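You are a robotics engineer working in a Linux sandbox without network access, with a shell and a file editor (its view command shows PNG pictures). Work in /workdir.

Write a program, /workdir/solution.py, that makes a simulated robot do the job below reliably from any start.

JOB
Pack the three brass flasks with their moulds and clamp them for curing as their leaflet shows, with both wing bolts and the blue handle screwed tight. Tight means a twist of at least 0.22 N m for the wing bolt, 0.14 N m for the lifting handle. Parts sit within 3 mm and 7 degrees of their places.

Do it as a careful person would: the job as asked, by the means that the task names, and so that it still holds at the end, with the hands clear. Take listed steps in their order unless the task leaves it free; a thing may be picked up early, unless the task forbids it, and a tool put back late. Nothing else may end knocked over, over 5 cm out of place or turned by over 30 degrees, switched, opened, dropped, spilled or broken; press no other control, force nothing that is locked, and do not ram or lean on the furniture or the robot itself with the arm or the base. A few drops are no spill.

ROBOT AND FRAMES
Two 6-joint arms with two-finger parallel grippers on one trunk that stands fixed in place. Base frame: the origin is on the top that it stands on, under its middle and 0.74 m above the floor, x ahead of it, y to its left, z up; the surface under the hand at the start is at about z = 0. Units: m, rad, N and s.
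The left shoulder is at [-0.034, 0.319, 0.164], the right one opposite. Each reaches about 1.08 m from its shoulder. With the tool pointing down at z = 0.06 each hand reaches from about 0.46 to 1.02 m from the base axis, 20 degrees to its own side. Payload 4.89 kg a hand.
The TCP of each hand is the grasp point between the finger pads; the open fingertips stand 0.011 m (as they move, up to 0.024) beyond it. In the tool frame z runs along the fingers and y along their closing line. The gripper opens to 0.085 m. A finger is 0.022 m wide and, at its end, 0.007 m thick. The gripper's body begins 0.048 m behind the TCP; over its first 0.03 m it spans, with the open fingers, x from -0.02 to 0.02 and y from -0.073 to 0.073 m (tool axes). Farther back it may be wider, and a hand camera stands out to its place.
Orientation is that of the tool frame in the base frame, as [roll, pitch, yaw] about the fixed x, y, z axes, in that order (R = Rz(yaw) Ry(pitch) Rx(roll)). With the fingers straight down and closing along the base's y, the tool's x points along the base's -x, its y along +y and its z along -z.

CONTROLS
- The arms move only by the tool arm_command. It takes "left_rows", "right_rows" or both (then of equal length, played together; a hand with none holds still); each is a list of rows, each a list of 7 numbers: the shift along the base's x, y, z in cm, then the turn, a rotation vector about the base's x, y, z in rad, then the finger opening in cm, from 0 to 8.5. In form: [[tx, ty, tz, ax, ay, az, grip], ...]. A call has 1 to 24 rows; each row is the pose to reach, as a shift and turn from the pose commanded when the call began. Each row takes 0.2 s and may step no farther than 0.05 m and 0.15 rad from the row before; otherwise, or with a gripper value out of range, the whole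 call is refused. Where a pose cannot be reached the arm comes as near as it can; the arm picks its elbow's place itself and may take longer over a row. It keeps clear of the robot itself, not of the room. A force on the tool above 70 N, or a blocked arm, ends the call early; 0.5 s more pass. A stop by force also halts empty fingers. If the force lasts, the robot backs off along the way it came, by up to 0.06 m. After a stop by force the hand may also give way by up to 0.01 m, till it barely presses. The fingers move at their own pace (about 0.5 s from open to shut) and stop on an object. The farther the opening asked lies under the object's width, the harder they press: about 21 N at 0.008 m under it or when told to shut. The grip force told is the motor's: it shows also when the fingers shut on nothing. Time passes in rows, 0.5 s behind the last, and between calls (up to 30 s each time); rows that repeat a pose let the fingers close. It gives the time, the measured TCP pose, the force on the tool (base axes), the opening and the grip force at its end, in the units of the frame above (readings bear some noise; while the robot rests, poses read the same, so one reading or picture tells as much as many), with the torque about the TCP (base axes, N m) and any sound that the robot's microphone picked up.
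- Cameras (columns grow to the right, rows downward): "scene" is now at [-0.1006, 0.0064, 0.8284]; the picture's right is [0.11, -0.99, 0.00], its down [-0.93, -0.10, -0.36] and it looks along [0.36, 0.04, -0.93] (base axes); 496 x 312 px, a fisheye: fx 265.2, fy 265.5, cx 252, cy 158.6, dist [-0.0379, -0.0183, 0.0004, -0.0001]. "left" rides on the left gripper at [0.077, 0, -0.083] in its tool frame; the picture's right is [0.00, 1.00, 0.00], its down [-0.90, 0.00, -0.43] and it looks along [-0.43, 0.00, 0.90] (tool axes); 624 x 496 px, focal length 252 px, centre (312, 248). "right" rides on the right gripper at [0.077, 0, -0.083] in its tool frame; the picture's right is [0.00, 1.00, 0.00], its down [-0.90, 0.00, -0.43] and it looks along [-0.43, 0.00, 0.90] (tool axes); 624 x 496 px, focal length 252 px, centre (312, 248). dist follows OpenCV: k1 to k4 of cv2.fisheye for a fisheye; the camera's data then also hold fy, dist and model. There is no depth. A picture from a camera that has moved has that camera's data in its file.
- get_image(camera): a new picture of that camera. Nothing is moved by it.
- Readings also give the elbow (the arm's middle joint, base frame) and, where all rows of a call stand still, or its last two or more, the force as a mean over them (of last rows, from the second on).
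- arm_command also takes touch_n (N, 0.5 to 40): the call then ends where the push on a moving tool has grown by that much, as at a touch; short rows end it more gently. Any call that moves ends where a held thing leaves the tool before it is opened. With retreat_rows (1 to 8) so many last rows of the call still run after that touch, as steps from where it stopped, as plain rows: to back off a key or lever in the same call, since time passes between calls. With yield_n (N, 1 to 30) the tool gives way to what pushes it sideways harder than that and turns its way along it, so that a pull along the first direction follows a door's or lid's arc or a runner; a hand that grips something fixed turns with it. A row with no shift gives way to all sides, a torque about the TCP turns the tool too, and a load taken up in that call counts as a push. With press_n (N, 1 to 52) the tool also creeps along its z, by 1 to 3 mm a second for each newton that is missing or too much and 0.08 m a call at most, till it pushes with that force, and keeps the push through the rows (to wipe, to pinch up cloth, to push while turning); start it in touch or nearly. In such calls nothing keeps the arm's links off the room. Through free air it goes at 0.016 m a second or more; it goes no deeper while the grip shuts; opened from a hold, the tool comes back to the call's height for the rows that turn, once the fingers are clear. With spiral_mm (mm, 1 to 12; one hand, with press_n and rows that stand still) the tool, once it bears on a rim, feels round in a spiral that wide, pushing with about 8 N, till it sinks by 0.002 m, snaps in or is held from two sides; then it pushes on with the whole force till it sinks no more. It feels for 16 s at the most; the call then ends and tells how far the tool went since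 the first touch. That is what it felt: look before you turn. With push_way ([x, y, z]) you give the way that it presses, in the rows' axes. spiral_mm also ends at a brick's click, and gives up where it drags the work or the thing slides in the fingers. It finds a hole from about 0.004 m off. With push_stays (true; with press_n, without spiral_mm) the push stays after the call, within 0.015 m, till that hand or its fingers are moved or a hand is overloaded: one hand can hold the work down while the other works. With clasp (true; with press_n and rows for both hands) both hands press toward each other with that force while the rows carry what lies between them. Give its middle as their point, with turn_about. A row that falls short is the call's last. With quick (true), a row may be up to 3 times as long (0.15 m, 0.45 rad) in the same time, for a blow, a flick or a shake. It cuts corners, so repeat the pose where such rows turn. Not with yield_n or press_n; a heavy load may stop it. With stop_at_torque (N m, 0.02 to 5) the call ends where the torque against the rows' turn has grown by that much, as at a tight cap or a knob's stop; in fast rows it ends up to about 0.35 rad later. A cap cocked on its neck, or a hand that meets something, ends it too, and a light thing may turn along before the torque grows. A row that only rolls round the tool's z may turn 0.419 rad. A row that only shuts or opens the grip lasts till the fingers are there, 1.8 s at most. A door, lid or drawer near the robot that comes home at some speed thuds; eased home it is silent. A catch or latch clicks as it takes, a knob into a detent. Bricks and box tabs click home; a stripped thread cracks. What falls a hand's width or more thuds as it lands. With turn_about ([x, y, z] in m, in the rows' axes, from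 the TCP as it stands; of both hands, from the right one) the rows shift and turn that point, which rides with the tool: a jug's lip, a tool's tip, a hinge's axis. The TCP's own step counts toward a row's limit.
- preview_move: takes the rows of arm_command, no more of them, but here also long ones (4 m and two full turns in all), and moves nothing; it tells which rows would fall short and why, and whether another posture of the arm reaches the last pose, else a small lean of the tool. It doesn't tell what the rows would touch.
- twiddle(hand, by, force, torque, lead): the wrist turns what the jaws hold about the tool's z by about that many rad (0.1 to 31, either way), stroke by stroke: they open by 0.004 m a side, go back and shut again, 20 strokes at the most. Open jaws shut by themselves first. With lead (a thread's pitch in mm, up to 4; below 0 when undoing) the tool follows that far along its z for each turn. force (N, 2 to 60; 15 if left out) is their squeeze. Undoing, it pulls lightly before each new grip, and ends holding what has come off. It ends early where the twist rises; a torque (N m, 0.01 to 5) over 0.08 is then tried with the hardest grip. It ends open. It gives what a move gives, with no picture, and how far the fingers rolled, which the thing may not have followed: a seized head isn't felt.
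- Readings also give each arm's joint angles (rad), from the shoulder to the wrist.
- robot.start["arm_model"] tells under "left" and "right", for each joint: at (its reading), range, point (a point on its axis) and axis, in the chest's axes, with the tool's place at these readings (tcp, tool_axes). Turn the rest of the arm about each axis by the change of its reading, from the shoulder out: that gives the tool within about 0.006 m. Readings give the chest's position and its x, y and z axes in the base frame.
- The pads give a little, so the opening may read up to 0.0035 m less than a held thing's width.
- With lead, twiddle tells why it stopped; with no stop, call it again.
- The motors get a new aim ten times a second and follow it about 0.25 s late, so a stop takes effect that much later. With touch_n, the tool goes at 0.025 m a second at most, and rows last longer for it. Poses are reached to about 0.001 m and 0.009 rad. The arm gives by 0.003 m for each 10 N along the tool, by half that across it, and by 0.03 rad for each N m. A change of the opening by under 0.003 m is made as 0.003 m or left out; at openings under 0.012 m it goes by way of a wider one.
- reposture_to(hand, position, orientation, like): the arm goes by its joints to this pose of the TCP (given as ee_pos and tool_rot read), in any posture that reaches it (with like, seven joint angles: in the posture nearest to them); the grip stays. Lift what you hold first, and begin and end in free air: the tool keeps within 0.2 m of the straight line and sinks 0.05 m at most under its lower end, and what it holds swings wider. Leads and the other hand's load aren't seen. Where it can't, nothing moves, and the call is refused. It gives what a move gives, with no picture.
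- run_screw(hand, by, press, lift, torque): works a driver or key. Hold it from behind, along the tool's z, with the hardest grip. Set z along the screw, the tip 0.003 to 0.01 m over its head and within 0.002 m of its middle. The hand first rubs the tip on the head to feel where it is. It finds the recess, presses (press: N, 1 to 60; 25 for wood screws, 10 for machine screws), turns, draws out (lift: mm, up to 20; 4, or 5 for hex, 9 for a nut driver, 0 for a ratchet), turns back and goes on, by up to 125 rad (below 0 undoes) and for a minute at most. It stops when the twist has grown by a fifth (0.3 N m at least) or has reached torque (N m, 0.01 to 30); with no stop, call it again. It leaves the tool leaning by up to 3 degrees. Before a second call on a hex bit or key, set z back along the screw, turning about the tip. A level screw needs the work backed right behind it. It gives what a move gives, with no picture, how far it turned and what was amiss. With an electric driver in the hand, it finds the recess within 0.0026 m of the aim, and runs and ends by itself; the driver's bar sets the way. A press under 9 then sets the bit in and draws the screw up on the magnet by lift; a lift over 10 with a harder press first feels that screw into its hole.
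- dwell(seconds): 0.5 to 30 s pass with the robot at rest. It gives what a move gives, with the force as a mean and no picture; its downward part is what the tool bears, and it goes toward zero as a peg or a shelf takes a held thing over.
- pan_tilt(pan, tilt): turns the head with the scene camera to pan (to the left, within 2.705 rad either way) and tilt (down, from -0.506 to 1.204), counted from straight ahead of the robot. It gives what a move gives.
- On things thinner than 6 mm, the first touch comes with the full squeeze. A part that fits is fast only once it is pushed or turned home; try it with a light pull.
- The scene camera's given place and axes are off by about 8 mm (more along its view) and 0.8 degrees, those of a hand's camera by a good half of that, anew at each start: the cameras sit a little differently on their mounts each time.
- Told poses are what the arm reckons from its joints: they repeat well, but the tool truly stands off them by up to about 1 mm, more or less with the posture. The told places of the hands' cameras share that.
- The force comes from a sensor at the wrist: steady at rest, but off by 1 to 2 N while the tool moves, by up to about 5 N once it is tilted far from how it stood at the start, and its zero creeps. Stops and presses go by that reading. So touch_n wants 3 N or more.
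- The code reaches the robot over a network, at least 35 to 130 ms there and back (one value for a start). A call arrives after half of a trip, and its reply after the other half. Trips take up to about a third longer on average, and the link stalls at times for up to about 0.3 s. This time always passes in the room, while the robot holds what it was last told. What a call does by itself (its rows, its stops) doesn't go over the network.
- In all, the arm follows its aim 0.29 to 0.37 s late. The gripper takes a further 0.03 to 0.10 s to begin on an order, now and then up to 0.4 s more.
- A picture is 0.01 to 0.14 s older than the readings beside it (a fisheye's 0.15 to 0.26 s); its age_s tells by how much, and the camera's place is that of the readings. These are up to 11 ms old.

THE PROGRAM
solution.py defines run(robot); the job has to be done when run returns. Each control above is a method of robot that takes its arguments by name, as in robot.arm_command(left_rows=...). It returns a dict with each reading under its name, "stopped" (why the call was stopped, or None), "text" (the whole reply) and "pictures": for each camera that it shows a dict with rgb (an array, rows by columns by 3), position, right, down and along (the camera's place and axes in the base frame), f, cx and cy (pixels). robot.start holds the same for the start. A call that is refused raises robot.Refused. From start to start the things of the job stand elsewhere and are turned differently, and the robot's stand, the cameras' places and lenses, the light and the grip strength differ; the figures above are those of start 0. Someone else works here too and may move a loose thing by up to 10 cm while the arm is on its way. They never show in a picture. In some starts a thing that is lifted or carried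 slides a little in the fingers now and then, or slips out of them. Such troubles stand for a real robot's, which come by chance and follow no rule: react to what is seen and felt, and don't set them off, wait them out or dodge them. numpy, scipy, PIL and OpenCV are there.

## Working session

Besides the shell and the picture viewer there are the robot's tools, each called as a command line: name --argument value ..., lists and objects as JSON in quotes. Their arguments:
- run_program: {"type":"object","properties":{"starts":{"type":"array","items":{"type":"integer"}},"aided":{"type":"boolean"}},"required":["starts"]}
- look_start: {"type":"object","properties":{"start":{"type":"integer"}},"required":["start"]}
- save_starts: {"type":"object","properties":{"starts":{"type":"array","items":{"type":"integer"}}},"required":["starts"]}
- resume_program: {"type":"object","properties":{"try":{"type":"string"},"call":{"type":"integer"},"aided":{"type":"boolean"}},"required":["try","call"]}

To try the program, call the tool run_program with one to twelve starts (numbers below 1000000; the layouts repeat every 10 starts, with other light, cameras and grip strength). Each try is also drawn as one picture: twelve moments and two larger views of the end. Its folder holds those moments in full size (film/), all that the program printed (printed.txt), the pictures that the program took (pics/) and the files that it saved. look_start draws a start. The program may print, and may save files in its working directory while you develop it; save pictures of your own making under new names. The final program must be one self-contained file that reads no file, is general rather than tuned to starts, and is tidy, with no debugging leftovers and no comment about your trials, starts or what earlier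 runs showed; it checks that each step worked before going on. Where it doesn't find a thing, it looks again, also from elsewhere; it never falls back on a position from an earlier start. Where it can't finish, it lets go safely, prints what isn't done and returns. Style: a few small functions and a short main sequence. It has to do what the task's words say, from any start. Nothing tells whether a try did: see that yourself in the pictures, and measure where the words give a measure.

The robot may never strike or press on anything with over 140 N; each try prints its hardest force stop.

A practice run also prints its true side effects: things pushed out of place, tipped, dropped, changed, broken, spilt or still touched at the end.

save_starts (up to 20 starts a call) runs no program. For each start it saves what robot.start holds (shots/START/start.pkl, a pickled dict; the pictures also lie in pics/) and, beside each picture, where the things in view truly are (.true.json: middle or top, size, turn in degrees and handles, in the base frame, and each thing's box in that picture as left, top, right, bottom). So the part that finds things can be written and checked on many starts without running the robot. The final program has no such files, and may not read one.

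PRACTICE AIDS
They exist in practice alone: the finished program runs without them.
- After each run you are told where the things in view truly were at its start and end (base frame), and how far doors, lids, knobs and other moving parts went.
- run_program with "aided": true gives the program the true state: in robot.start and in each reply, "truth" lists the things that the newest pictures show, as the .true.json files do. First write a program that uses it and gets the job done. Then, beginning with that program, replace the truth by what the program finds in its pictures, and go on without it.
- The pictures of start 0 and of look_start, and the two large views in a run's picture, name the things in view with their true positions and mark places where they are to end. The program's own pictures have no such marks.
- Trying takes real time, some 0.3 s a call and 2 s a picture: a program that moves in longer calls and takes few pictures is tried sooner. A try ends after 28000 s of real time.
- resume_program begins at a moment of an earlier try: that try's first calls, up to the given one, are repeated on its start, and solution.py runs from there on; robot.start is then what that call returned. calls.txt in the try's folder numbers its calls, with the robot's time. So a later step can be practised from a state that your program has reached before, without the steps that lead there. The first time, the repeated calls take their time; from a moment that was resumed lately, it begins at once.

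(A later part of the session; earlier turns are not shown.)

```bash
cd /workdir/dev; cat p4_motion.py
```

```text
# ---------------------------------------------------------------- moving

WIDE, PLAY, SQUEEZE = 0.085, 0.009, 0.008
RISE, PITCH, GIVE = 0.055, 0.00125, 0.00033


def holding(load):
    """Spheres round the hand and its load."""
    return np.vstack([hand_spheres(load.kind.width), np.insert(load.points[::6], 3, 0.003, axis=1)])


class Arm:
    """An arm with its hand and camera. `aim` is the pose last commanded, `load` the thing held, in the tool frame."""

    def __init__(self, robot, side):
        self.robot, self.side, self.reading = robot, side, robot.start
        self.mount, self.bias, self.out_of_reach = np.zeros(7), np.zeros(3), []
        self.aim, self.opening, self.gripping, self.pushing = self.pose, WIDE, None, 0
        self.load = self.source = None

    def read(self, name):
        return np.array(self.reading[f"{self.side}_{name}"])

    @property
    def pose(self):
        pose = shift(*self.read("ee_pos") + self.bias + self.mount[6] * UP)
        pose[:3, :3] = Rotation.from_euler("xyz", self.read("tool_rot")).as_matrix()
        return pose

    @property
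    def joints(self):
        return np.delete(self.read("joint angles"), 2)

    @property
    def hand(self):
        return holding(self.load) if self.load else hand_spheres(self.gripping.width if self.gripping else self.opening)

    def send(self, steps, **options):
        opening = self.gripping.width - SQUEEZE if self.gripping else self.opening
        rows = [[*(step * [100, 100, 100, 1, 1, 1]).tolist(), 100 * opening] for step in steps]
        self.reading = self.robot.arm_command(**{f"{self.side}_rows": rows}, **options)
        if self.gripping and abs(self.read("grip_width") - self.gripping.width) > 0.003:
            self.aim, self.load = self.pose, None
            raise Failed(f"the {self.gripping.name} is not between the fingers")
        return self.reading["stopped"]

    def play(self, steps, **stop):
        """Plays six-vectors counted from the aim, and tells whether the stop asked for ended them."""
        way, stopped = steps[-1], self.send(steps, **stop)
        goal = self.aim = moved(self.aim, way)
        if stopped and way.any():
            self.aim = moved(goal, way * (offset(goal, self.pose) @ way) / (way @ way))
        miss = offset(self.aim, self.pose) * [1, 1, not self.pushing, 1, 1, 1]
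        if norm(miss[:3]) > 0.005 or norm(miss[3:]) > 0.05 or stopped and not stop:
            self.aim = self.pose
            self.out_of_reach.append(goal)
            raise Failed(stopped or f"the {self.side} arm fell short")
        self.aim = moved(self.aim, 0.2 * miss)
        return bool(stopped)

    def close(self, kind):
        self.gripping = kind
        self.play([np.zeros(6)])

    def open(self):
        self.gripping = self.load = None
        self.play([np.zeros(6)])
        self.push(0)

    def push(self, newtons):
        """Bears down on what is gripped, by commanding the hand as far below its aim as the arm gives under that force."""
        more, self.pushing = newtons - self.pushing, newtons
        if more:
            self.send([np.array([0, 0, -GIVE * more, 0, 0, 0])])

    def feel_for_hole(self):
        self.send([np.zeros(6)] * 2, press_n=6, spiral_mm=4, push_way=[0, 0, -1])
        self.aim = self.pose

    def follow(self, poses):
        for first in range(0, len(poses), 24):
            self.play([offset(self.aim, pose) for pose in poses[first:first + 24]])

    def line(self, pose, **stop):
        way = offset(self.aim, pose)
        count = int(max(norm(way[:3]) / 0.04, norm(way[3:]) / 0.13)) + 1
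        return self.play([way * (k + 1) / count for k in range(count)], **stop)

    def roll(self, angle, rise=0.0):
        """Turns clockwise about the vertical."""
        way = np.array([0, 0, rise, 0, 0, -angle])
        self.play([way * share for share in np.linspace(0, 1, int(abs(angle) / 0.41) + 2)[1:]])

    def sweep(self, start, end):
        """Moves along a straight line in joint space."""
        ends = np.linspace(start, end, 25)
        steps = np.array([offset(*pair) for pair in itertools.pairwise(forward(self.side, q)[0] for q in ends)])
        count = int(24 * max(norm(steps[:, :3], axis=1).max() / 0.04, norm(steps[:, 3:], axis=1).max() / 0.125)) + 1
        self.follow([forward(self.side, q)[0] for q in [*np.linspace(start, end, count + 1)[1:], end]])

    def look(self):
        """A new view. The camera's place is told more truly than the tool's, so it corrects the latter."""
        picture = self.robot.get_image(camera=self.side)["pictures"][self.side]
        view = View(picture, self.mount, float(self.read("grip_width")))
        self.bias += (view.tool - self.pose)[:3, 3]
        return view


# ---------------------------------------------------------------- keeping clear

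READY = np.array([0.0, 0.0, 0.5, 0.5, np.pi / 2, 0.0])
REST = {"left": READY, "right": np.array([1.2, 0.0, 0.4, 0.4, np.pi / 2, 1.2])}
MAST = np.vstack([beads((0, 0, 0, 52), (0, 0, 60, 52), 3), beads((55, 0, 105, 32), (-60, 0, 105, 40), 5),
                  beads((15, 0, 120, 38), (-240, 0, 730, 38), 18), beads((-100, 0, 840, 85), (-200, 0, 840, 85), 2)])
PEDESTAL = beads((60, -420, 0, 96), (60, -420, 170, 86), 5)
# The controller keeps the fingers' knuckles well away from the foot of either arm.
KNUCKLES, FEET = beads((0, -54, -45, 15), (0, 54, -45, 15), 2), beads((60, -420, 25, 114), (60, 420, 25, 114), 2)
OVERHANG = 0.106
LEVERS = np.array([0.8, 0.8, 0.6, 0.35, 0.3, 0.1])


def ridge(frame, profile, left=-2000, right=2000):
    """A solid with a profile of (x, z) in mm, drawn out along the frame's y."""
    return planes_of(prism(np.array(profile, float), left, right, axes=(0, 2, 1))) @ inv(frame)


def floor(height):
    return ridge(shift(z=height), [(-2000, 0), (2000, 0), (2000, -500), (-2000, -500)])


class Bench:
    """The things on the table, those of them that are packed, and the solids of the room."""

    def __init__(self, robot):
        self.left, self.right = self.arms = [Arm(robot, side) for side in ("left", "right")]
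        self.things, self.packed, self.expected = [], [], None
        self.strokes, self.torques = collections.Counter(), collections.Counter()
        self.room = [floor(0.06), ridge(np.eye(4), [(300, 0), (900, 0), (900, 200), (300, 200)])]

    def other(self, arm):
        return self.right if arm is self.left else self.left

    def without(self, thing):
        bench = copy.copy(self)
        bench.things = [other for other in self.things if other is not thing]
        return bench

    def gap(self, points):
        """How far some points keep from all things, seen from above."""
        return cdist(points[::3, :2], np.vstack([thing.points[::3, :2] for thing in self.things])).min()

    def loose(self, kind):
        return [thing for thing in self.things if thing.kind is kind and thing not in self.packed]


class Space:
    """All that one arm has to keep clear of, with the other arm where it is or at the given joints."""

    def __init__(self, bench, arm, other_joints=None, extra=()):
        other = bench.other(arm)
        tool, links = forward(other.side, other.joints if other_joints is None else other_joints)
        self.side, self.out_of_reach, self.pedestal = arm.side, arm.out_of_reach, carried(MIRROR[arm.side], PEDESTAL)
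        self.spheres = np.vstack([MAST, carried(MIRROR[other.side], PEDESTAL), grown(links, 0.015),
                                  grown(carried(tool, other.hand), 0.008)])
        self.solids = np.vstack([[*bench.room, *extra], *(thing.solids for thing in bench.things)])

    def pinch(self, joints, hand, margin=0.0):
        """By how much the arm lacks ample room, in mm; infinite where it comes too close to something."""
        if joints is None:
            return np.inf
        tool, links = forward(self.side, joints)
        hand = carried(tool, hand)
        own = np.vstack([hand, links])
        heights = np.maximum(self.solids[..., :3] @ own[:, :3].T + self.solids[..., 3:], 0)
        gaps = np.minimum(np.hypot(heights[:, :20].max(1), heights[:, 20:].max(1)).min(0), apart(own, self.spheres))
        gaps[:len(hand)] = np.minimum(gaps[:len(hand)], apart(hand, np.vstack([self.pedestal, grown(links[:20], 0.022)])))
        gaps, radii = np.r_[gaps, apart(carried(tool, KNUCKLES), FEET)] - margin, np.r_[own[:, 3], KNUCKLES[:, 3]]
        return np.inf if (gaps < 1.1 * radii).any() else max((1.7 * radii - gaps).max(), 0) / MM

    def pinch_at(self, poses, hand):
        """The worst pinch over tool poses that follow each other without the wrist having to unwind."""
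        joints = [inverse(self.side, pose) for pose in poses]
        if any(q is None for q in joints) or np.abs(np.diff(joints, axis=0)).max(initial=0) > 1.5:
            return np.inf
        if any((np.abs(pose - bad) < [0.15, 0.15, 0.15, 0.025]).all() for bad in self.out_of_reach for pose in poses):
            return np.inf
        worst = 0.0
        for q in joints:
            worst = max(worst, self.pinch(q, hand)) if worst < np.inf else worst
        return worst

    def is_free(self, start, end, hand, margin=0.0):
        count = int(span(start, end) / 0.02) + 2
        return all(self.pinch(q, hand, margin) < np.inf for q in np.linspace(start, end, count)[1:])

    def has_exit(self, pose, hand):
        joints = inverse(self.side, pose)
        return any(self.pinch(q, hand, 0.014) < np.inf for q in exits(self, joints, hand))


def apart(spheres, others):
    """How far the middle of each sphere lies from the nearest of the others."""
    return (cdist(spheres[:, :3], others[:, :3]) - others[:, 3]).min(1)


def span(*joints):
    return (np.abs(np.diff(joints, axis=0)) @ LEVERS).sum()


def exits(space, joints, hand, margin=0.0):
    """The joints themselves and those that can be reached from them by rising or drawing back."""
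    tool, upright = forward(space.side, joints)[0], np.r_[joints[0], READY[1:5], joints[5]]
    ways = [inverse(space.side, shift(z=height) @ tool) for height in (0.04, 0.08, 0.13, 0.2)]
    ways += [inverse(space.side, shift(z=0.035) @ tool @ shift(y=aside)) for aside in (-0.035, 0.035)]
    ways += [joints + share * (upright - joints) for share in (0.15, 0.3, 0.6, 1.0)]
    return (tuple(q) for q in [joints, *ways] if q is not None and (q is joints or space.is_free(joints, q, hand, margin)))


def route(bench, arm, goal):
    """The shortest of some ways over the things to the goal's joints, with a wide margin if there is one."""
    start, hand = arm.joints, arm.hand
    near, far = Space(bench, arm), Space(bench, arm, extra=[floor(0.028)])
    if near.pinch(goal, hand, -0.002) < np.inf:
        ends = [list(exits(near, joints, hand, -0.003)) for joints in (start, goal)]
        for margin in (0.014, 0.004):
            is_free = functools.cache(lambda a, b: far.is_free(np.array(a), np.array(b), hand, margin))
            firsts, lasts = ([q for q in end if is_free(q, q)] for end in ends)
            ways = [(a, *hub, b) for a in firsts for b in lasts for hub in ([], [tuple(READY)])]
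            for way in sorted(ways, key=lambda way: span(start, *way, goal)):
                if all(is_free(*leg) for leg in itertools.pairwise(way)):
                    return [start, *way, goal]
    raise NoWay(f"the {arm.side} arm finds no free way")


def swing(bench, arm, goal):
    for leg in itertools.pairwise(route(bench, arm, goal)):
        if span(*leg):
            arm.sweep(*leg)


def travel(bench, arm, pose):
    swing(bench, arm, inverse(arm.side, pose))


def rest(bench, arm):
    if span(arm.joints, REST[arm.side]) > 0.03 and not arm.load:
        swing(bench, arm, REST[arm.side])
```

```bash
cd /workdir/dev; cat p5_survey.py
```

```text
# ---------------------------------------------------------------- surveying

KIT = [BASE, PLATE, HANDLE, *MOULDS, *FLASK * 3, SPRING, SPRING]
OVERVIEW = [shift(0.3, y, z) @ pointing_down(yaw * DEG, tilt * DEG) for y, z, yaw, tilt in (
    (0.12, 0.3, 90, 0), (-0.08, 0.3, 90, 0), (-0.27, 0.3, 90, 0), (-0.41, 0.28, 90, 20), (-0.26, 0.28, 170, 0), (0, 0.28, 180, 0))]
ANGLES = [(180, 0), (180, 25), (90, 25), (90, -20), (20, 15), (270, 20), (270, -20), (135, 0), (225, 0)]
ASLANT = [(180, 20), (120, 25), (60, 20), (240, 20), (0, 10), (180, 0), (90, 0), (270, 0)]


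def vantages(place, distance=0.25, angles=ANGLES):
    """Tool poses from which the camera sees a place from many sides."""
    sight = apply(CAMERA, np.array([0, -0.14, 1]) * distance)
    return [shift(*place) @ pointing_down(yaw * DEG, tilt * DEG) @ shift(*-sight) for yaw, tilt in angles]


def views_from(bench, arm, poses, count=6):
    """Views from the first of the poses that the arm can get to."""
    rest(bench, bench.other(arm))
    views = []
    for pose in poses:
        with contextlib.suppress(NoWay):
            if len(views) < count:
                travel(bench, arm, pose)
                views.append(arm.look())
    if not views:
        raise NoWay(f"the {arm.side} camera cannot be brought to look")
    return views


def views_of_stack(bench, count):
    """Views of the stack from aslant."""
    middle = np.r_[bench.packed[0].place[:2], max(part.place[2] for part in bench.packed) * 0.7]
    return views_from(bench, bench.left, vantages(middle, 0.28, ASLANT), count)


def room_round(views, base, parts):
    """The table, the wall on the right, the leaflet's board ahead, and the unknown things left of the parts."""
    brightness = mosaic(views, 0.0)[0][..., 0].copy()
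    x, y = np.vstack([part.points for part in parts])[:, :2].T - base.place[:2, None]
    wall = boundary(brightness, base.place[:2] + [0.09, 0], [-np.pi / 2], -y.min())
    board = boundary(brightness, base.place[:2] + [0, 0.08], np.arange(-6, 6.1, 0.75) * DEG, x.max() - 0.015)
    others = shift(y=base.place[1] + y.max() + 0.012) @ turn("z", np.pi / 2)
    return [floor(0.0), ridge(wall, [(0, 0), (500, 0), (500, 2000), (0, 2000)]),
            ridge(board, [(0, 0), (500, 0), (500, 270), (143, 270)]),
            ridge(others, [(0, 0), (900, 0), (900, 140), (40, 140)], right=-200)]


def calibrate(bench, arm, views=()):
    """Finds how the camera sits on the hand, from views of the flat parts from several sides."""
    views = [*views, *views_from(bench, arm, vantages(bench.packed[0].place), 5)]
    flat = [thing for thing in bench.things if thing.kind in (BASE, PLATE, *FLASK)]
    fit(views, flat, UPRIGHT * 0.001, bench.things, (12, 9, 7, 6, 5, 4), arm.mount)
    fit(views, flat, UPRIGHT, bench.things, (7, 6, 5, 4, 3, 2, 2, 2), arm.mount)
    if np.median([support(views, thing, bench.things) for thing in flat]) < 0.45:
        raise Failed(f"the {arm.side} camera could not be calibrated")


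def missing(things):
    wanted = [*KIT, BOLT, BOLT]
    for thing in things:
            wanted.remove(thing.kind)
    return wanted


def find_stack(bench, views):
    """Finds the base with all that is packed on it, where it stood or elsewhere."""
    moves = [base.pose @ inv(bench.packed[0].pose) for base, _ in proposals(views, BASE, np.eye(4), 3)]
    stack, _ = best_fit(views, as_one(bench.packed), [np.eye(4), *moves], UPRIGHT, [])
    for part in bench.packed:
        part.pose = stack.pose @ part.pose


def recognise(bench, views):
    """Replaces the loose things by those that the views show, on the table, in the rack or on the stack."""
    racks = bench.loose(RACK)
    bench.things = list(bench.packed)
    bench.things += identify(views, [kind for kind in missing(bench.things) if kind is not BOLT], bench.packed)
    for handle in bench.loose(HANDLE):
        racks = [rack_round(views, handle)[0]]
    bench.things += racks
    for rack, x in itertools.product(racks, RACK_HOLES):
        bolt, score = best_fit(views, BOLT, [rack.pose @ shift(x * MM) @ IN_RACK[BOLT]], LEANING, bench.things)
        if score > 0.35 and BOLT in missing(bench.things):
            bench.things.append(bolt)
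    if bench.expected and bench.expected.kind in missing(bench.things):
        poses = [shift(z=z) @ bench.expected.pose for z in (0, 0.004, 0.008, 0.012)]
        thing, score = best_fit(views, bench.expected.kind, poses, LOOSE, bench.things)
        bench.things += [thing] * int(score > 0.5)


def search(bench, views):
    """Finds the loose things anew; while some are missing, it looks from further places."""
    recognise(bench, views)
    for arm, y in ((bench.left, -0.25), (bench.left, 0.05), (bench.right, -0.4), (bench.left, -0.1)):
        if missing(bench.things):
            with contextlib.suppress(NoWay):
                views = views + views_from(bench, arm, vantages([0.3, y, 0], 0.36), 4)
            recognise(bench, views)
    if missing(bench.things):
        raise Failed(f"the {missing(bench.things)[0].name} is not to be found")


def survey(bench):
    """Finds the kit and the room round it, and calibrates both hand cameras."""
    arm = bench.left
    travel(bench, arm, OVERVIEW[0])
    bench.right.sweep(bench.right.joints, READY)
    views = views_from(bench, arm, OVERVIEW)
    anchors = [thing for kind in (BASE, PLATE, UPPER, *MOULDS[1:])
               for thing, _ in proposals(views, kind, np.eye(4), KIT.count(kind))]
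    fit(views, anchors, UPRIGHT, anchors, (9, 9, 7, 6, 5, 4, 3, 3), arm.mount)
    search(bench, views)
    bench.packed = bench.loose(BASE)
    bench.room = room_round(views, bench.packed[0], [thing for thing in bench.things if thing.kind in KIT])
    calibrate(bench, arm, views)
    calibrate(bench, bench.right)
```

```bash
cd /workdir/dev; cat p6_job.py; cat hooks.py
```

```text
# ---------------------------------------------------------------- choosing a grip

SPINS = [turn("z", k * 30 * DEG) for k in range(12)]
Plan = collections.namedtuple("Plan", "cost arm grip opening aside spin end_spin")


def grip_on(kind, tilt=0.0):
    """The tool's pose in a part's frame, with the fingers' lowest corner at its `tip` and, if tilted, near its middle."""
    reach, half = fingertip(kind.width), 0.011
    tips = shift(-np.clip(2.5 * half * np.sin(tilt), -0.0075, 0.0075), 0, kind.tip + half * abs(np.sin(tilt)))
    return tips @ pointing_down(0, tilt) @ shift(z=-reach)


@functools.cache
def grips(kind):
    """Ways to take a part, plainest first: cost, the tool's pose in the part's frame, opening, sideways approach."""
    shifts = [(x, z) for x in ((0, 12, -12) if kind in (*FLASK, PLATE) else [0])
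              for z in {LOWER: (0, 6), UPPER: (0, 6), BOLT: [-6]}.get(kind, [0])]
    asides = [0] if kind in IN_RACK else (0, 35, -35)
    tilts = range(0 if kind is BOLT else -48, 49, 8)
    ways = [(abs(tilt) / 12 + abs(x) / 4 + abs(z) / 2 + (9 - play) / 1.5 + abs(aside) / 10,
             shift(x * MM, 0, z * MM) @ grip_on(kind, tilt * DEG), kind.width + play * MM, aside * MM)
            for tilt, (x, z), play, aside in itertools.product(tilts, shifts, (9, 5), asides)]
    return sorted(ways, key=lambda way: way[0])


def approach(pose, aside=0.0, height=RISE):
    """The tool's poses on its way up from a grip: straight at first, then also along the fingers' closing line."""
    return [pose] + [shift(z=0.02 + share * (height - 0.02)) @ pose @ shift(y=share * aside) for share in (0, 0.3, 0.6, 1)]


def headroom(bench, goal):
    """How far over its goal a part is carried: clear of the stack, on which only the screws may stand higher."""
    top = max(part.points[:, 2].max() for part in bench.packed if part.kind not in IN_RACK)
    return max(RISE, top + 0.022 - goal[2, 3]) if norm((goal[:3, 3] - bench.packed[0].place)[:2]) < 0.07 else RISE


def best_plan(bench, thing, goal, extra=()):
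    """The way to take a thing to its goal that leaves the most room, with turns of their frames; or None."""
    kind, lift, height, best, least = thing.kind, headroom(bench, thing.pose), headroom(bench, goal), None, np.inf
    for arm, handicap in ((bench.left, 0.0), (bench.right, 12.0)):
        space, after = (Space(scene, arm, REST[bench.other(arm).side], extra) for scene in (bench, bench.without(thing)))
        for (cost, grip, opening, aside), spin in itertools.product(grips(kind), SPINS[::1 if kind.is_round else 6]):
            if cost + handicap >= least:
                break
            path, hand = approach(thing.pose @ spin @ grip, aside, lift), hand_spheres(opening)
            cost += handicap + 0.3 * norm(offset(arm.aim, path[0])[3:]) + space.pinch_at(path, hand)
            if cost >= least or not (space.has_exit(path[-1], hand) and after.has_exit(path[-1], holding(Thing(kind, inv(grip))))):
                continue
            same_way = SPINS[0 if (thing.pose @ spin)[:3, 0] @ goal[:3, 0] > 0 else 6]
            for end_spin in SPINS if kind.is_round else SPINS[::6] if kind is BOLT else [same_way]:
                end = approach(goal @ end_spin @ grip, height=height)
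                total = cost + 0.3 * norm(offset(path[0], end[0])[3:])
                if total < least and (total := total + space.pinch_at(end, hand_spheres(kind.width + PLAY))) < least:
                    best, least = Plan(total, arm, grip, opening, aside, spin, end_spin), total
    return best


def hardship(bench, thing):
    """The cost of taking a thing once the flasks stand at their full height."""
    base = bench.packed[0]
    plan = best_plan(bench, thing, base.pose @ shift(z=0.15), [planes_of(prism(OCTAGON, 0, 143)) @ inv(base.pose)])
    return plan.cost if plan else np.inf


def free_spots(bench, kind, near):
    """Poses on the table, nearest first, with room for a part and for the fingers."""
    base = bench.packed[0]
    spots = [shift(*base.place[:2] + [x, y]) @ turn("z", heading(base.pose))
             for x in np.arange(-0.16, 0.17, 0.02) for y in np.arange(-0.24, 0.21, 0.02)]
    return sorted((spot for spot in spots if bench.gap(apply(spot, kind.points)) > 0.028),
                  key=lambda spot: norm(spot[:2, 3] - near[:2]))


def best_slide(bench, thing, goal):
    """An arm and a path that slide a part, with the shut fingers in its hollow, to where it can be gripped; or None."""
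    clear, costs = bench.without(thing), {}
    for length, (x, y) in itertools.product((0.04, 0.06, 0.08), circle(1, count=12)):
        way = np.array([x, y, 0]) * length
        if min(clear.gap(thing.points + share * way) for share in (0.3, 0.6, 1, 1.2)) > 0.008:
            if plan := best_plan(clear, Thing(thing.kind, shift(*way) @ thing.pose), goal):
                costs[tuple(way + 0.012 * unit(way))] = plan.cost + 100 * length
    spaces = {arm: Space(clear, arm, REST[bench.other(arm).side]) for arm in bench.arms}
    for way, arm, tilt, spin in itertools.product(sorted(costs, key=costs.get), spaces, (0, 15, -15, 30, -30), SPINS):
        start = shift(z=0.005) @ thing.pose @ spin @ grip_on(thing.kind, tilt * DEG)
        path = [*approach(start)[::-1], *approach(shift(*way) @ start)]
        if spaces[arm].pinch_at(path, hand_spheres(0)) < 5 and spaces[arm].has_exit(path[0], hand_spheres(0)):
            return arm, path


# ---------------------------------------------------------------- taking and placing

# The least slide in the fingers that the camera tells for sure.
LEAST_SLIP = 0.0019
# How far over its seat a part that goes into a hole is taken to stand on the rim, and how far it may stay over it.
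ON_RIM, SEATED = {HANDLE: 0.001, SPRING: 0.003, BOLT: 0.003}, {SPRING: 0.003, BOLT: 0.003}


def refit(views, parts, scene, least):
    """Corrects the poses of parts that move as one from near views, which have to bear them out."""
    whole, others = Thing(as_one(parts), np.eye(4)), [thing for thing in scene if thing not in parts]
    fit(views, [whole], LEANING if parts[0].kind is BOLT else UPRIGHT, others)
    if support(views, whole, others) < (0.75 if whole.kind.by_outline else least):
        raise Failed(f"the {whole.kind.name} is not where it should be")
    for part in parts:
        part.pose = whole.pose @ part.pose


def topping(bench):
    """The plate and what lies on it; till that is packed, all that is packed."""
    first = max(k for k, part in enumerate(bench.packed) if part.kind in (BASE, PLATE))
    return [part for part in bench.packed[first:] if part.kind is not BOLT]


def refit_stack(views, bench, *covers):
    refit(views, topping(bench), [*bench.packed, *covers], 0.3)


def straddle(arm, kind, pose):
    """Comes down to a pose with the open fingers on both sides of a part."""
    for stage in (shift(z=0.02) @ pose, pose):
        if arm.line(stage, touch_n=8) and arm.pose[2, 3] - pose[2, 3] > 0.002:
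            raise Failed(f"the fingers met something beside the {kind.name}")


def ungrasp(arm, aside=0.0):
    arm.open()
    arm.follow(approach(arm.aim, aside)[1:])


def clear_of_feet(thing):
    """The shift that draws a part out from under the overhang at the foot of either arm."""
    ways = (thing.points[:, None, :2] - FEET[:, :2]).reshape(-1, 2)
    way = ways[norm(ways, axis=1).argmin()]
    return shift(*unit(way) * max(OVERHANG - norm(way), 0))


def take(bench, thing, plan):
    """Looks at a thing from just above, grips it and lifts it."""
    arm, thing.pose = plan.arm, thing.pose @ plan.spin
    rest(bench, bench.other(arm))
    arm.opening = plan.opening
    travel(bench, arm, approach(thing.pose @ plan.grip, plan.aside)[-1])
    refit([arm.look()], [thing], bench.things, 0.5)
    straddle(arm, thing.kind, thing.pose @ plan.grip)
    arm.close(thing.kind)
    bench.things.remove(thing)
    away = clear_of_feet(thing)
    arm.load, arm.source = Thing(thing.kind, inv(plan.grip)), (away @ thing.pose, plan.aside)
    arm.follow(approach(away @ arm.aim, plan.aside, headroom(bench, thing.pose)))


def draw_out(bench, arm, path):
    """Sets the shut fingers into a part, as deep as they go, and slides it along."""
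    rest(bench, bench.other(arm))
    arm.opening = 0.0
    travel(bench, arm, path[0])
    arm.line(path[4], touch_n=5)
    arm.line(shift(*(path[5] - path[4])[:3, 3]) @ arm.aim, touch_n=15)
    arm.follow(approach(arm.aim))
    arm.opening = WIDE


def take_one(bench, kind, goal):
    """Lifts a part of a kind, first one that lies on the stack or that the stack would hem in; gives the plan."""
    things = bench.loose(kind)
    if len(things) > 1 and kind in FLASK:
        things.sort(key=lambda thing: -hardship(bench, thing))
    for thing in sorted(things, key=lambda thing: norm((thing.place - goal[:3, 3])[:2]) > 0.03):
        if plan := best_plan(bench, thing, goal):
            take(bench, thing, plan)
            return plan
    for thing in things:
        if kind in FLASK and (slide := best_slide(bench, thing, goal)):
            draw_out(bench, *slide)
            raise Failed(f"the {kind.name} had to be slid out of a cramped place")
    raise NoWay(f"there is no room to take the {kind.name}")


def slipped(tool, load, shifts, drops, swings):
    """Poses that a load may have got into by sliding along the pads (mm), down them (mm) and swinging (degrees)."""
    pinch = tool @ shift(z=fingertip(load.kind.width) - 0.008)
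    return [shift(z=-z * MM) @ pinch @ shift(x * MM) @ turn("y", swing * DEG) @ inv(pinch) @ tool @ load.pose
            for x, z, swing in itertools.product(shifts, drops, swings)]


def slid_down(view, kind, pose):
    """The pose to which a load has clearly slid down between the fingers; else the pose given."""
    slid, _ = best_fit([view], kind, [shift(z=-z * MM) @ pose for z in (0, 3, 6, 9)], SLID, [])
    drop = pose[2, 3] - slid.place[2]
    return shift(z=-drop) @ pose if drop > LEAST_SLIP else pose


def sight_spring(view, load):
    spring, score = best_fit([view], SPRING, [slid_down(view, SPRING, view.tool @ load.pose)], AS_GRIPPED, [])
    if score < 0.3:
        raise Failed("the spring has shifted in the fingers")
    load.pose = inv(view.tool) @ spring.pose


def sight_load(view, load):
    """Measures how a load lies in the fingers: as it was gripped, unless it has clearly slipped."""
    gripped = view.tool @ load.pose
    held, score = best_fit([view], load.kind, [gripped], AS_GRIPPED, [])
    slips = slipped(view.tool, load, (-5, 0, 5), (0, 4, 9), (-16, -8, -3, 0, 3, 8, 16))
    slid, better = best_fit([view], load.kind, slips, SLIPPED, [])
    change = offset(gripped, slid.pose)
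    has_slipped = better > score + 0.1 and (abs(change[2]) > LEAST_SLIP or norm(change[3:]) > 2 * DEG)
    if max(score, better) < (0.57 if has_slipped else 0.45):
        raise Failed(f"the {load.kind.name} has shifted in the fingers")
    load.pose = inv(view.tool) @ (slid if has_slipped else held).pose


def collar_near(bench, place):
    """Where the plate's collar nearest to a place is, seen from above."""
    collars = apply(topping(bench)[0].pose, np.outer(POSTS, [MM, 0, 0]))[:, :2]
    return collars[norm(collars - place[:2], axis=1).argmin()]


def sight_bolt(bench, arm, own):
    """Measures how a bolt hangs. The other camera sees its swing from the side; the plate ties the two views together."""
    bolt = own.tool @ arm.load.pose
    angles = [(heading(arm.aim) / DEG + way * yaw, tilt) for yaw in (90, 120, 60, 140, 40) for way in (1, -1) for tilt in (40, 25)]
    (aside,) = views_from(bench, bench.other(arm), vantages(bolt[:3, 3], 0.3, angles), 1)
    rest(bench, bench.other(arm))
    refit_stack([own], bench, Thing(BOLT, bolt))
    plate, _ = best_fit([aside], as_one(topping(bench)), [np.eye(4)], UPRIGHT, [])
    aside.told = inv(plate.pose) @ aside.told
    shaft, score = best_fit([aside], BOLT_SHAFT, slipped(own.tool, arm.load, [0], [0], range(-21, 22, 3)), SWUNG, [])
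    if score < 0.45:
        raise Failed("the wing bolt has shifted in the fingers")
    fit([own, aside], [shaft], SWUNG, reaches=(3, 3, 2, 2))
    arm.load.pose = inv(own.tool) @ slid_down(own, BOLT_HEAD, shaft.pose)


def hover(bench, arm, goal):
    """Brings the load over its goal and gives a view. The plate would hide the stack, so it is held to one side."""
    over, asides = shift(z=headroom(bench, goal)) @ goal, (0.05, -0.05) if arm.load.kind is PLATE else (0,)
    return views_from(bench, arm, [over @ shift(y=aside) @ inv(arm.load.pose) for aside in asides], 1)[0]


def bear_down(arm, pose):
    """Lowers the load till it bears, feeling for the hole if it has one; gives by how much it stays over the pose."""
    bears = arm.line(shift(z=-0.006) @ pose, touch_n=8)
    if arm.pose[2, 3] - pose[2, 3] > ON_RIM.get(arm.load.kind, np.inf):
        arm.feel_for_hole()
    return arm.pose[2, 3] - pose[2, 3] if bears else np.inf


def has_taken_hold(arm, weight):
    """Tells by a light pull whether a screw that seems to stand too high is in its thread all the same."""
    pull = np.array([0, 0, 0.005, 0, 0, 0])
    arm.play([pull] * 3)
    is_fast = arm.read("force")[2] < weight - 1.5
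    arm.play([-pull])
    return is_fast


def set_down(bench, arm, goal):
    """Lowers the load to its goal, and tells whether it bears there. A bolt draws the plate into line on its way."""
    kind, pose = arm.load.kind, goal @ inv(arm.load.pose)
    entry = shift(*collar_near(bench, goal[:3, 3]) - goal[:2, 3]) @ pose if kind is BOLT else pose
    arm.line(shift(z=headroom(bench, goal) - 0.008) @ entry)
    weight = arm.read("force")[2]
    if kind is BOLT:
        if arm.line(shift(z=0.014) @ entry, touch_n=6):
            return False
        arm.line(shift(z=0.01) @ pose)
    height = bear_down(arm, pose)
    return height < SEATED.get(kind, 0.0018) or kind in IN_RACK and height < 0.012 and has_taken_hold(arm, weight)


def release(bench, arm, goal):
    """Lets go of the load at its goal; gives the thing."""
    bench.things.append(Thing(arm.load.kind, goal))
    ungrasp(arm)
    return bench.things[-1]


def drift(pose, base):
    """The shift and turn that would bring a pose squarely over the base's."""
    return np.r_[(base - pose)[:2, 3], 0, 0, 0, (heading(base) - heading(pose) + np.pi / 2) % np.pi - np.pi / 2]


def seat_for(carrier, z, x, base):
    """A part's pose on its carrier; flask parts use the play between them to keep the stack over the base."""
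    pose = carrier.pose @ shift(x * MM, 0, z * MM)
    play = np.array([0.7 * MM] * 3 + [1.0 * DEG] * 3) * (carrier.kind not in (BASE, PLATE))
    return moved(pose, np.clip(0.6 * drift(pose, base.pose), -play, play))


def sits(thing, seat):
    miss = norm(thing.points.mean(0) - Thing(thing.kind, seat).points.mean(0))
    skew = 0.0 if thing.kind.is_round or thing.kind is BOLT else np.sin(heading(thing.pose) - heading(seat))
    return miss < (0.006 if thing.kind is BOLT else 0.003) and max(norm(thing.pose[:2, 2]), abs(skew)) < np.sin(4 * DEG)
< truncated lines 298-389 >
...t(z=RISE) @ start)
            find_screw(arm.look(), thing)
            lead = 0.0 if thing.kind.is_round else (heading(start) - heading(thing.pose)) % np.pi
            arm.roll(lead)
            straddle(arm, thing.kind, shift(*thing.place[:2] - start[:2, 3]) @ start @ turn("z", lead))
            return arm, np.pi - lead
    raise NoWay(f"there is no room to turn the {thing.kind.name}")


def stroke(arm, kind, angle, torque, runs_free):
    """Grips, turns in portions too small to overdo the torque, and lets go; tells whether the torque was reached."""
    idle, lack = arm.read("ft_torque")[2], 0.0
    arm.close(kind)
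    if kind is HANDLE:
        arm.push(LIGHT_PUSH if runs_free else FIRM_PUSH)
    while angle > 0 and lack >= 0:
        portion = angle if runs_free else min(angle, (lack + 0.03) / STIFFNESS)
        arm.roll(portion, -PITCH * portion / (2 * np.pi))
        angle, lack = angle - portion, torque + idle - arm.read("ft_torque")[2]
    drag = arm.read("force")
    arm.open()
    arm.line(shift(*CENTRING * (drag - arm.read("force"))[:2]) @ arm.aim)
    return lack < 0 and not runs_free


def tighten(bench, thing, torque):
    """Screws a thing down by half turns till it takes the torque."""
    if bench.torques[thing] >= torque:
        return
    arm, angle = reach_screw(bench, thing)
    for _ in range(18):
        bench.strokes[thing] += 1
        tight = stroke(arm, thing.kind, angle, torque, bench.strokes[thing] <= FREE_RUN[thing.kind])
        thing.pose = arm.aim @ inv(grip_on(thing.kind))
        if tight:
            bench.torques[thing] = torque
            return ungrasp(arm)
        arm.roll(-np.pi)
        angle = np.pi
    raise Failed(f"the {thing.kind.name} does not come tight")


def square_up(bench, plate, handle):
    """Screwing the handle in twists the plate; this brings it back over the base, by the handle."""
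    base = bench.packed[0]
    for _ in range(4):
        views = views_of_stack(bench, 3)
        refit(views, [base], bench.things, 0.3)
        refit_stack(views, bench)
        way = drift(plate.pose, base.pose)
        if norm(way[:3]) < 0.0015 and abs(way[5]) < 1.2 * DEG:
            return
        arm, _ = reach_screw(bench, handle)
        arm.close(HANDLE)
        arm.play([way / 2, way])
        ungrasp(arm)
        move = moved(plate.pose, way) @ inv(plate.pose)
        for part in topping(bench):
            part.pose = move @ part.pose


# ---------------------------------------------------------------- the job

def put_back(bench, arm):
    """Returns the load to where it was taken from, or else to the nearest free spot."""
    space, load = Space(bench, arm), arm.load
    spots = [(spot @ spin, 0.0) for spot in free_spots(bench, load.kind, arm.source[0][:3, 3]) for spin in SPINS[::3]]
    for pose, aside in [arm.source, *spots]:
        path = approach(pose @ inv(load.pose), aside)
        if space.pinch_at(path, hand_spheres(arm.opening)) < np.inf and space.has_exit(path[-1], arm.hand):
            travel(bench, arm, path[-1])
            if aside:
                arm.follow(path[:0:-1])
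            bear_down(arm, path[0])
            bench.things.append(Thing(load.kind, pose))
            return ungrasp(arm, aside)
    raise NoWay(f"there is no room to put the {load.kind.name} down")


def rise_clear(bench, arm):
    """Rises straight up till the hand, with its load, has a way on."""
    for _ in range(6):
        if not Space(bench, arm).has_exit(arm.aim, arm.hand):
            arm.line(shift(z=0.025) @ arm.aim)


def let_go(bench):
    """Puts back what is held, opens the fingers and frees the hands."""
    for arm in bench.arms:
        if arm.load:
            rise_clear(bench, arm)
            put_back(bench, arm)
        arm.open()
        rise_clear(bench, arm)


def recover(bench):
    """Lets go and finds the things anew."""
    let_go(bench)
    views = views_from(bench, bench.left, OVERVIEW)
    find_stack(bench, views)
    views += views_of_stack(bench, 3)
    refit_stack(views[-3:], bench)
    for spring in [part for part in bench.packed if part.kind is SPRING]:
        seen, score = best_fit(views[-3:], SPRING, [spring.pose], UPRIGHT, [part for part in bench.packed if part is not spring])
        if score < 0.4 or norm(seen.place - spring.place) > 0.005:
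            bench.packed.remove(spring)
    search(bench, views)


def pack_and_clamp(bench):
    """The leaflet's steps, passing over those that are done; heights are in mm over the part below."""
    for plate in bench.loose(PLATE):
        make_room(bench, plate)
    top = base = bench.packed[0]
    for mould in MOULDS:
        lower = install(bench, LOWER, top, 11 if top is base else 9.05)
        install(bench, mould, lower, 7)
        upper = install(bench, UPPER, lower, 19)
        top = install(bench, LID, upper, 15)
    plate = install(bench, PLATE, top, 9.05)
    for x in POSTS:
        install(bench, SPRING, plate, 15, x)
    handle = install(bench, HANDLE, plate, 11.8)
    tighten(bench, handle, TIGHT[HANDLE])
    if missing(bench.packed).count(BOLT) == 2:
        square_up(bench, plate, handle)
    first, second = [install(bench, BOLT, base, 58, x) for x in POSTS]
    for bolt, torque in ((first, SNUG), (second, TIGHT[BOLT]), (first, TIGHT[BOLT])):
        tighten(bench, bolt, torque)
    for arm in bench.arms:
        rest(bench, arm)


def persist(bench):
    """Does the job; after a mishap it looks round and takes it up again, as long as it gets on."""
    mishaps = collections.Counter()
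    while max(mishaps.values(), default=0) < 8:
        try:
            if mishaps:
                recover(bench)
            return pack_and_clamp(bench)
        except Failed as mishap:
            print(f"Looking again: {mishap}.")
            mishaps[len(bench.packed)] += 1
    raise Failed("too many mishaps in one step")


def undone(bench):
    """What is still to be done, in words."""
    to_place = [kind.name for kind in missing(bench.packed) if kind is not BASE]
    to_tighten = [part.kind.name for part in bench.packed if bench.torques[part] < TIGHT.get(part.kind, 0)]
    return f"Not in place: {', '.join(to_place) or 'nothing'}. In place but not tight: {', '.join(to_tighten) or 'nothing'}."


def run(robot):
    bench = Bench(robot)
    try:
        survey(bench)
        persist(bench)
        print("Done.")
    except (Failed, robot.Refused) as reason:
        with contextlib.suppress(Failed, robot.Refused):
            let_go(bench)
        print(f"Stopped: {reason}. {undone(bench)}")


# ================================================================ development hooks
import pickle as _pk, traceback as _tb, base64 as _b64
np.set_printoptions(precision=1, suppress=True, linewidth=250)
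_LOG, _LOOKS, _S = open("log.txt", "w", buffering=1), [], dict(calls=0, clock=0.0, truth=[], bench=None, step=0, skip=0, packed=[])
def _log(*a): print("%4d %6.1f" % (_S["calls"], _S["clock"]), *a, file=_LOG)
def _name(a): return a.kind.name if isinstance(a, Thing) else a.name if isinstance(a, Kind) else a.side if isinstance(a, Arm) else "%.3g" % a if isinstance(a, (int, float)) else ""
def _d(a, b): d = offset(a, b); return np.r_[d[:3] * 1000, d[3:] / DEG]
def _truth(thing):
    key = {"lower half": "lower", "upper half": "upper", "pressure plate": "plate", "wing bolt": "bolt"}.get(thing.kind.name, thing.kind.name.split()[-1])
    c = apply(thing.pose, np.array([0, 0, .013 if key == "mould" else thing.kind.points[:, 2].max() / 2]))
    T = [t for t in _S["truth"] if key in t["name"] and (key == "base" or "base" not in t["name"])]
    if not T: return ""
    t = min(T, key=lambda t: norm(np.array(t["centre"]) - c))
    if norm(np.array(t["centre"]) - c) > .03: return ""
    return "err %s yaw %.1f tilt %s" % ((c - t["centre"]) * 1000, (heading(thing.pose) / DEG - t["yaw"] + 45) % 90 - 45, t.get("tilt"))
class _Robot:
    def __init__(s, r): s.r, s.start, s.Refused = r, r.start, r.Refused
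    def __getattr__(s, n):
        def call(**k):
            r = getattr(s.r, n)(**k); _S["calls"] += 1; _S["clock"] = r.get("clock", _S["clock"])
            if n == "get_image" and r.get("truth"): _S["truth"] = r["truth"]["things"] if isinstance(r["truth"], dict) else r["truth"]
            if n == "arm_command":
                side = "left" if "left_rows" in k else "right"
                odd = [l[:260] for l in r["text"].splitlines() if not l.startswith(("clock", "left_", "right_", "chest", "head", "left joints", "right joints", "stopped", "truth"))]
                if odd or r["stopped"] and "as much as was asked" not in r["stopped"]: _log("   !", side, (r["stopped"] or "")[:200] * ("as much as was asked" not in (r["stopped"] or "")), odd, r[side + "_force"])
            return r
        return call
def _wrap(name, after=None, before=None):
    f = globals()[name]
    def g(*a, **k):
        b = before(*a) if before else None
        try: r = f(*a, **k)
        except Failed as e:
            if after: _log(name, *map(_name, a), "FAILED", e)
            raise
        if after: _log(name, *[n for n in map(_name, a) if n], after(r, b, *a))
        return r
    globals()[name] = g
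_look = Arm.look
def _lk(arm):
    v = _look(arm); b = _S["bench"]
    _LOOKS.append(dict(call=_S["calls"], side=arm.side, mount=arm.mount.copy(), opening=float(arm.read("grip_width")), tool=v.tool, aim=arm.aim, things=[(t.kind.name, t.pose) for t in b.things], packed=[b.things.index(t) for t in b.packed], load=arm.load and (arm.load.kind.name, arm.load.pose), truth=_S["truth"]))
    _pk.dump(_LOOKS, open("looks.pkl", "wb")); return v
Arm.look = _lk
_wrap("calibrate", lambda r, _, b, a, *v: a.mount * 1000)
_wrap("recognise", lambda r, _, b, v: "%d views, missing %s" % (len(v), [k.name for k in missing(b.things)]))
_wrap("take", lambda r, _, b, t, p: "%s cost %.1f tilt %.0f aside %.0f w %.4f g %.1f" % (p.arm.side, p.cost, np.arcsin(-p.grip[0, 2]) / DEG, p.aside * 1000, p.arm.read("grip_width"), p.arm.read("grasp_force")))
def _mid(t, p): return p @ shift(*t.kind.points.mean(0))
_wrap("refit", lambda r, p, v, t, sc, *l: "%s+%d s %.2f moved %s %s" % (t[0].kind.name, len(t) - 1, support(v, Thing(as_one(t), np.eye(4)), [x for x in sc if x not in t]), _d(_mid(t[0], p), _mid(t[0], t[0].pose))[[0, 1, 5]], _truth(t[0])), lambda v, t, *a: t[0].pose)
_bf = best_fit
def best_fit(*a):
    r = _bf(*a); _S["fits"] = _S.get("fits", [])[-1:] + [r]; return r
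_wrap("sight_load", lambda r, p, v, l: "s %.2f/%.2f slid %s (free %s) %s" % (*[f[1] for f in _S["fits"]], _d(np.eye(4), inv(p) @ l.pose)[:5], _d(np.eye(4), inv(v.tool @ p) @ _S["fits"][1][0].pose)[[0, 2, 4]], _truth(Thing(l.kind, v.tool @ l.pose))), lambda v, l: l.pose)
_wrap("sight_spring", lambda r, p, v, l: "s %.2f/%.2f slid %s %s" % (*[f[1] for f in _S["fits"]], _d(np.eye(4), inv(p) @ l.pose)[:5], _truth(Thing(l.kind, v.tool @ l.pose))), lambda v, l: l.pose)
_wrap("has_taken_hold", lambda r, _, a, w: "%s" % r)
_wrap("set_down", lambda r, _, b, a, g: "%s miss %s F %s" % (r, _d(g, a.pose @ a.load.pose), a.read("force")))
_wrap("find_screw", lambda r, p, v, t: "s %.2f moved %s %s" % (_S["fits"][-1][1], _d(p, t.pose)[[0, 1, 5]], _truth(t)), lambda v, t: t.pose)
_wrap("insert", lambda r, _, b, k, seat: "on seat %s on base %s" % (_d(seat(), r.pose)[[0, 1, 5]], _d(b.packed[0].pose, r.pose)[[0, 1, 5]]), lambda b, k, seat: _save(b, k.name))
_roll = Arm.roll
def _rl(a, angle, *r, **k):
    _roll(a, angle, *r, **k)
    if angle > 0 and a.gripping: _S.setdefault("T", []).append("%.0f" % (a.read("ft_torque")[2] * 100)); _S["end"] = "at %s F %s w %.1f g %.0f" % (a.pose[:3, 3] * 1000, a.read("force"), a.read("grip_width") * 1000, a.read("grasp_force"))
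Arm.roll = _rl
_wrap("stroke", lambda r, i, a, *_: "idle %.0f/%.0f %s %s" % (i * 100, a.read("ft_torque")[2] * 100, " ".join(_S.pop("T")), _S["end"]), lambda a, *_: a.read("ft_torque")[2])
def _yaws(b, arm):
    arm.look(); B = [t for t in _S["truth"] if "base" in t["name"]] or [dict(centre=b.packed[0].place, yaw=heading(b.packed[0].pose) / DEG)]; B = B[0]; p = np.array(B["centre"])
    return "base %.0f,%.0f " % tuple(p[:2] * 1000) + " ".join("%d:%.0f,%.0f/%.0f" % (round(t["centre"][2] * 1000), *((t["centre"] - p)[:2] * 1000), (t["yaw"] - B["yaw"] + 90) % 180 - 90) for t in sorted(_S["truth"], key=lambda t: t["centre"][2]) if norm(t["centre"][:2] - p[:2]) < .02 and "mould" not in t["name"] and "base" not in t["name"] and "handle" not in t["name"])
_wrap("tighten", lambda r, n, b, *a: _yaws(b, b.left) if _S["truth"] and n < _S["calls"] else "", lambda b, t, q: (b.torques[t] < q and _save(b, "tighten"), _S["calls"])[1])
_wrap("square_up", lambda r, _, b, *a: _yaws(b, b.left) if _S["truth"] else "", lambda b, *a: _save(b, "square up"))
_wrap("put_back", lambda r, _, b, *a: "")
_wrap("recover", lambda r, _, b: [(t.kind.name[:5], (t.place * 1000).round().tolist(), round(np.arccos(min(t.pose[2, 2], 1)) / DEG)) for t in b.things if t not in b.packed and (t.pose[2, 2] < .999 or t.place[2] > .005)], lambda b: _save(b, "recover"))
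def _save(b, what):
    _pk.dump(dict(things=[(t.kind.name, t.pose) for t in b.things], packed=[b.things.index(t) for t in b.packed], room=b.room, arms=[(x.mount, x.bias, x.aim, x.opening) for x in b.arms], work=[(b.strokes[t], b.torques[t]) for t in b.packed], expected=b.expected and (b.expected.kind.name, b.expected.pose)), open("state%04d.pkl" % _S["calls"], "wb"))
    _log("==", what)
_init = Bench.__init__
def _bi(b, robot): _init(b, robot); _S["bench"] = b
Bench.__init__ = _bi
def _resume(blob, calls):
    st = _pk.loads(_b64.b64decode(blob)); K = {k.name: k for k in [*KIT, BOLT, RACK]}
    def sv(b):
        b.things = [Thing(K[n], p) for n, p in st["things"]]; b.packed = [b.things[i] for i in st["packed"]]; b.room = st["room"]
        for x, (m, bias, aim, op) in zip(b.arms, st["arms"]): x.mount, x.aim, x.opening = m, aim, op; x.bias = bias if np.shape(bias) == (3,) else np.zeros(3)
        for t, (n, q) in zip(b.packed, st.get("work", [])): b.strokes[t], b.torques[t] = n, q
        if st.get("expected"): b.expected = Thing(K[st["expected"][0]], st["expected"][1])
        _S.update(calls=calls)
    globals()["survey"] = sv
_run = run
def run(robot):
    try: _run(_Robot(robot))
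    except Exception: _log(_tb.format_exc()); raise
    finally: _log("end")
_play = Arm.play
def _pl(a, steps, **k):
    goal = moved(a.aim, steps[-1])
    try: return _play(a, steps, **k)
    except Failed as e:
        _log("   play failed:", e, "miss", _d(goal, a.pose), "F", a.read("force"), "at", a.pose[:3, 3] * 1000, "q", a.joints.round(2).tolist(), _S.pop("T", "")); raise
Arm.play = _pl
_wrap("sight_bolt", lambda r, p, b, a, v: "s %.2f change %s other %s %s" % (min(f[1] for f in _S["fits"]), _d(a.pose @ p, a.pose @ a.load.pose), b.other(a).side, _truth(Thing(BOLT, a.pose @ a.load.pose))), lambda b, a, v: a.load.pose)
_wrap("draw_out", lambda r, _, b, a, p: "%s from %s to %s" % (a.side, p[4][:3, 3] * 1000, p[5][:3, 3] * 1000))
```

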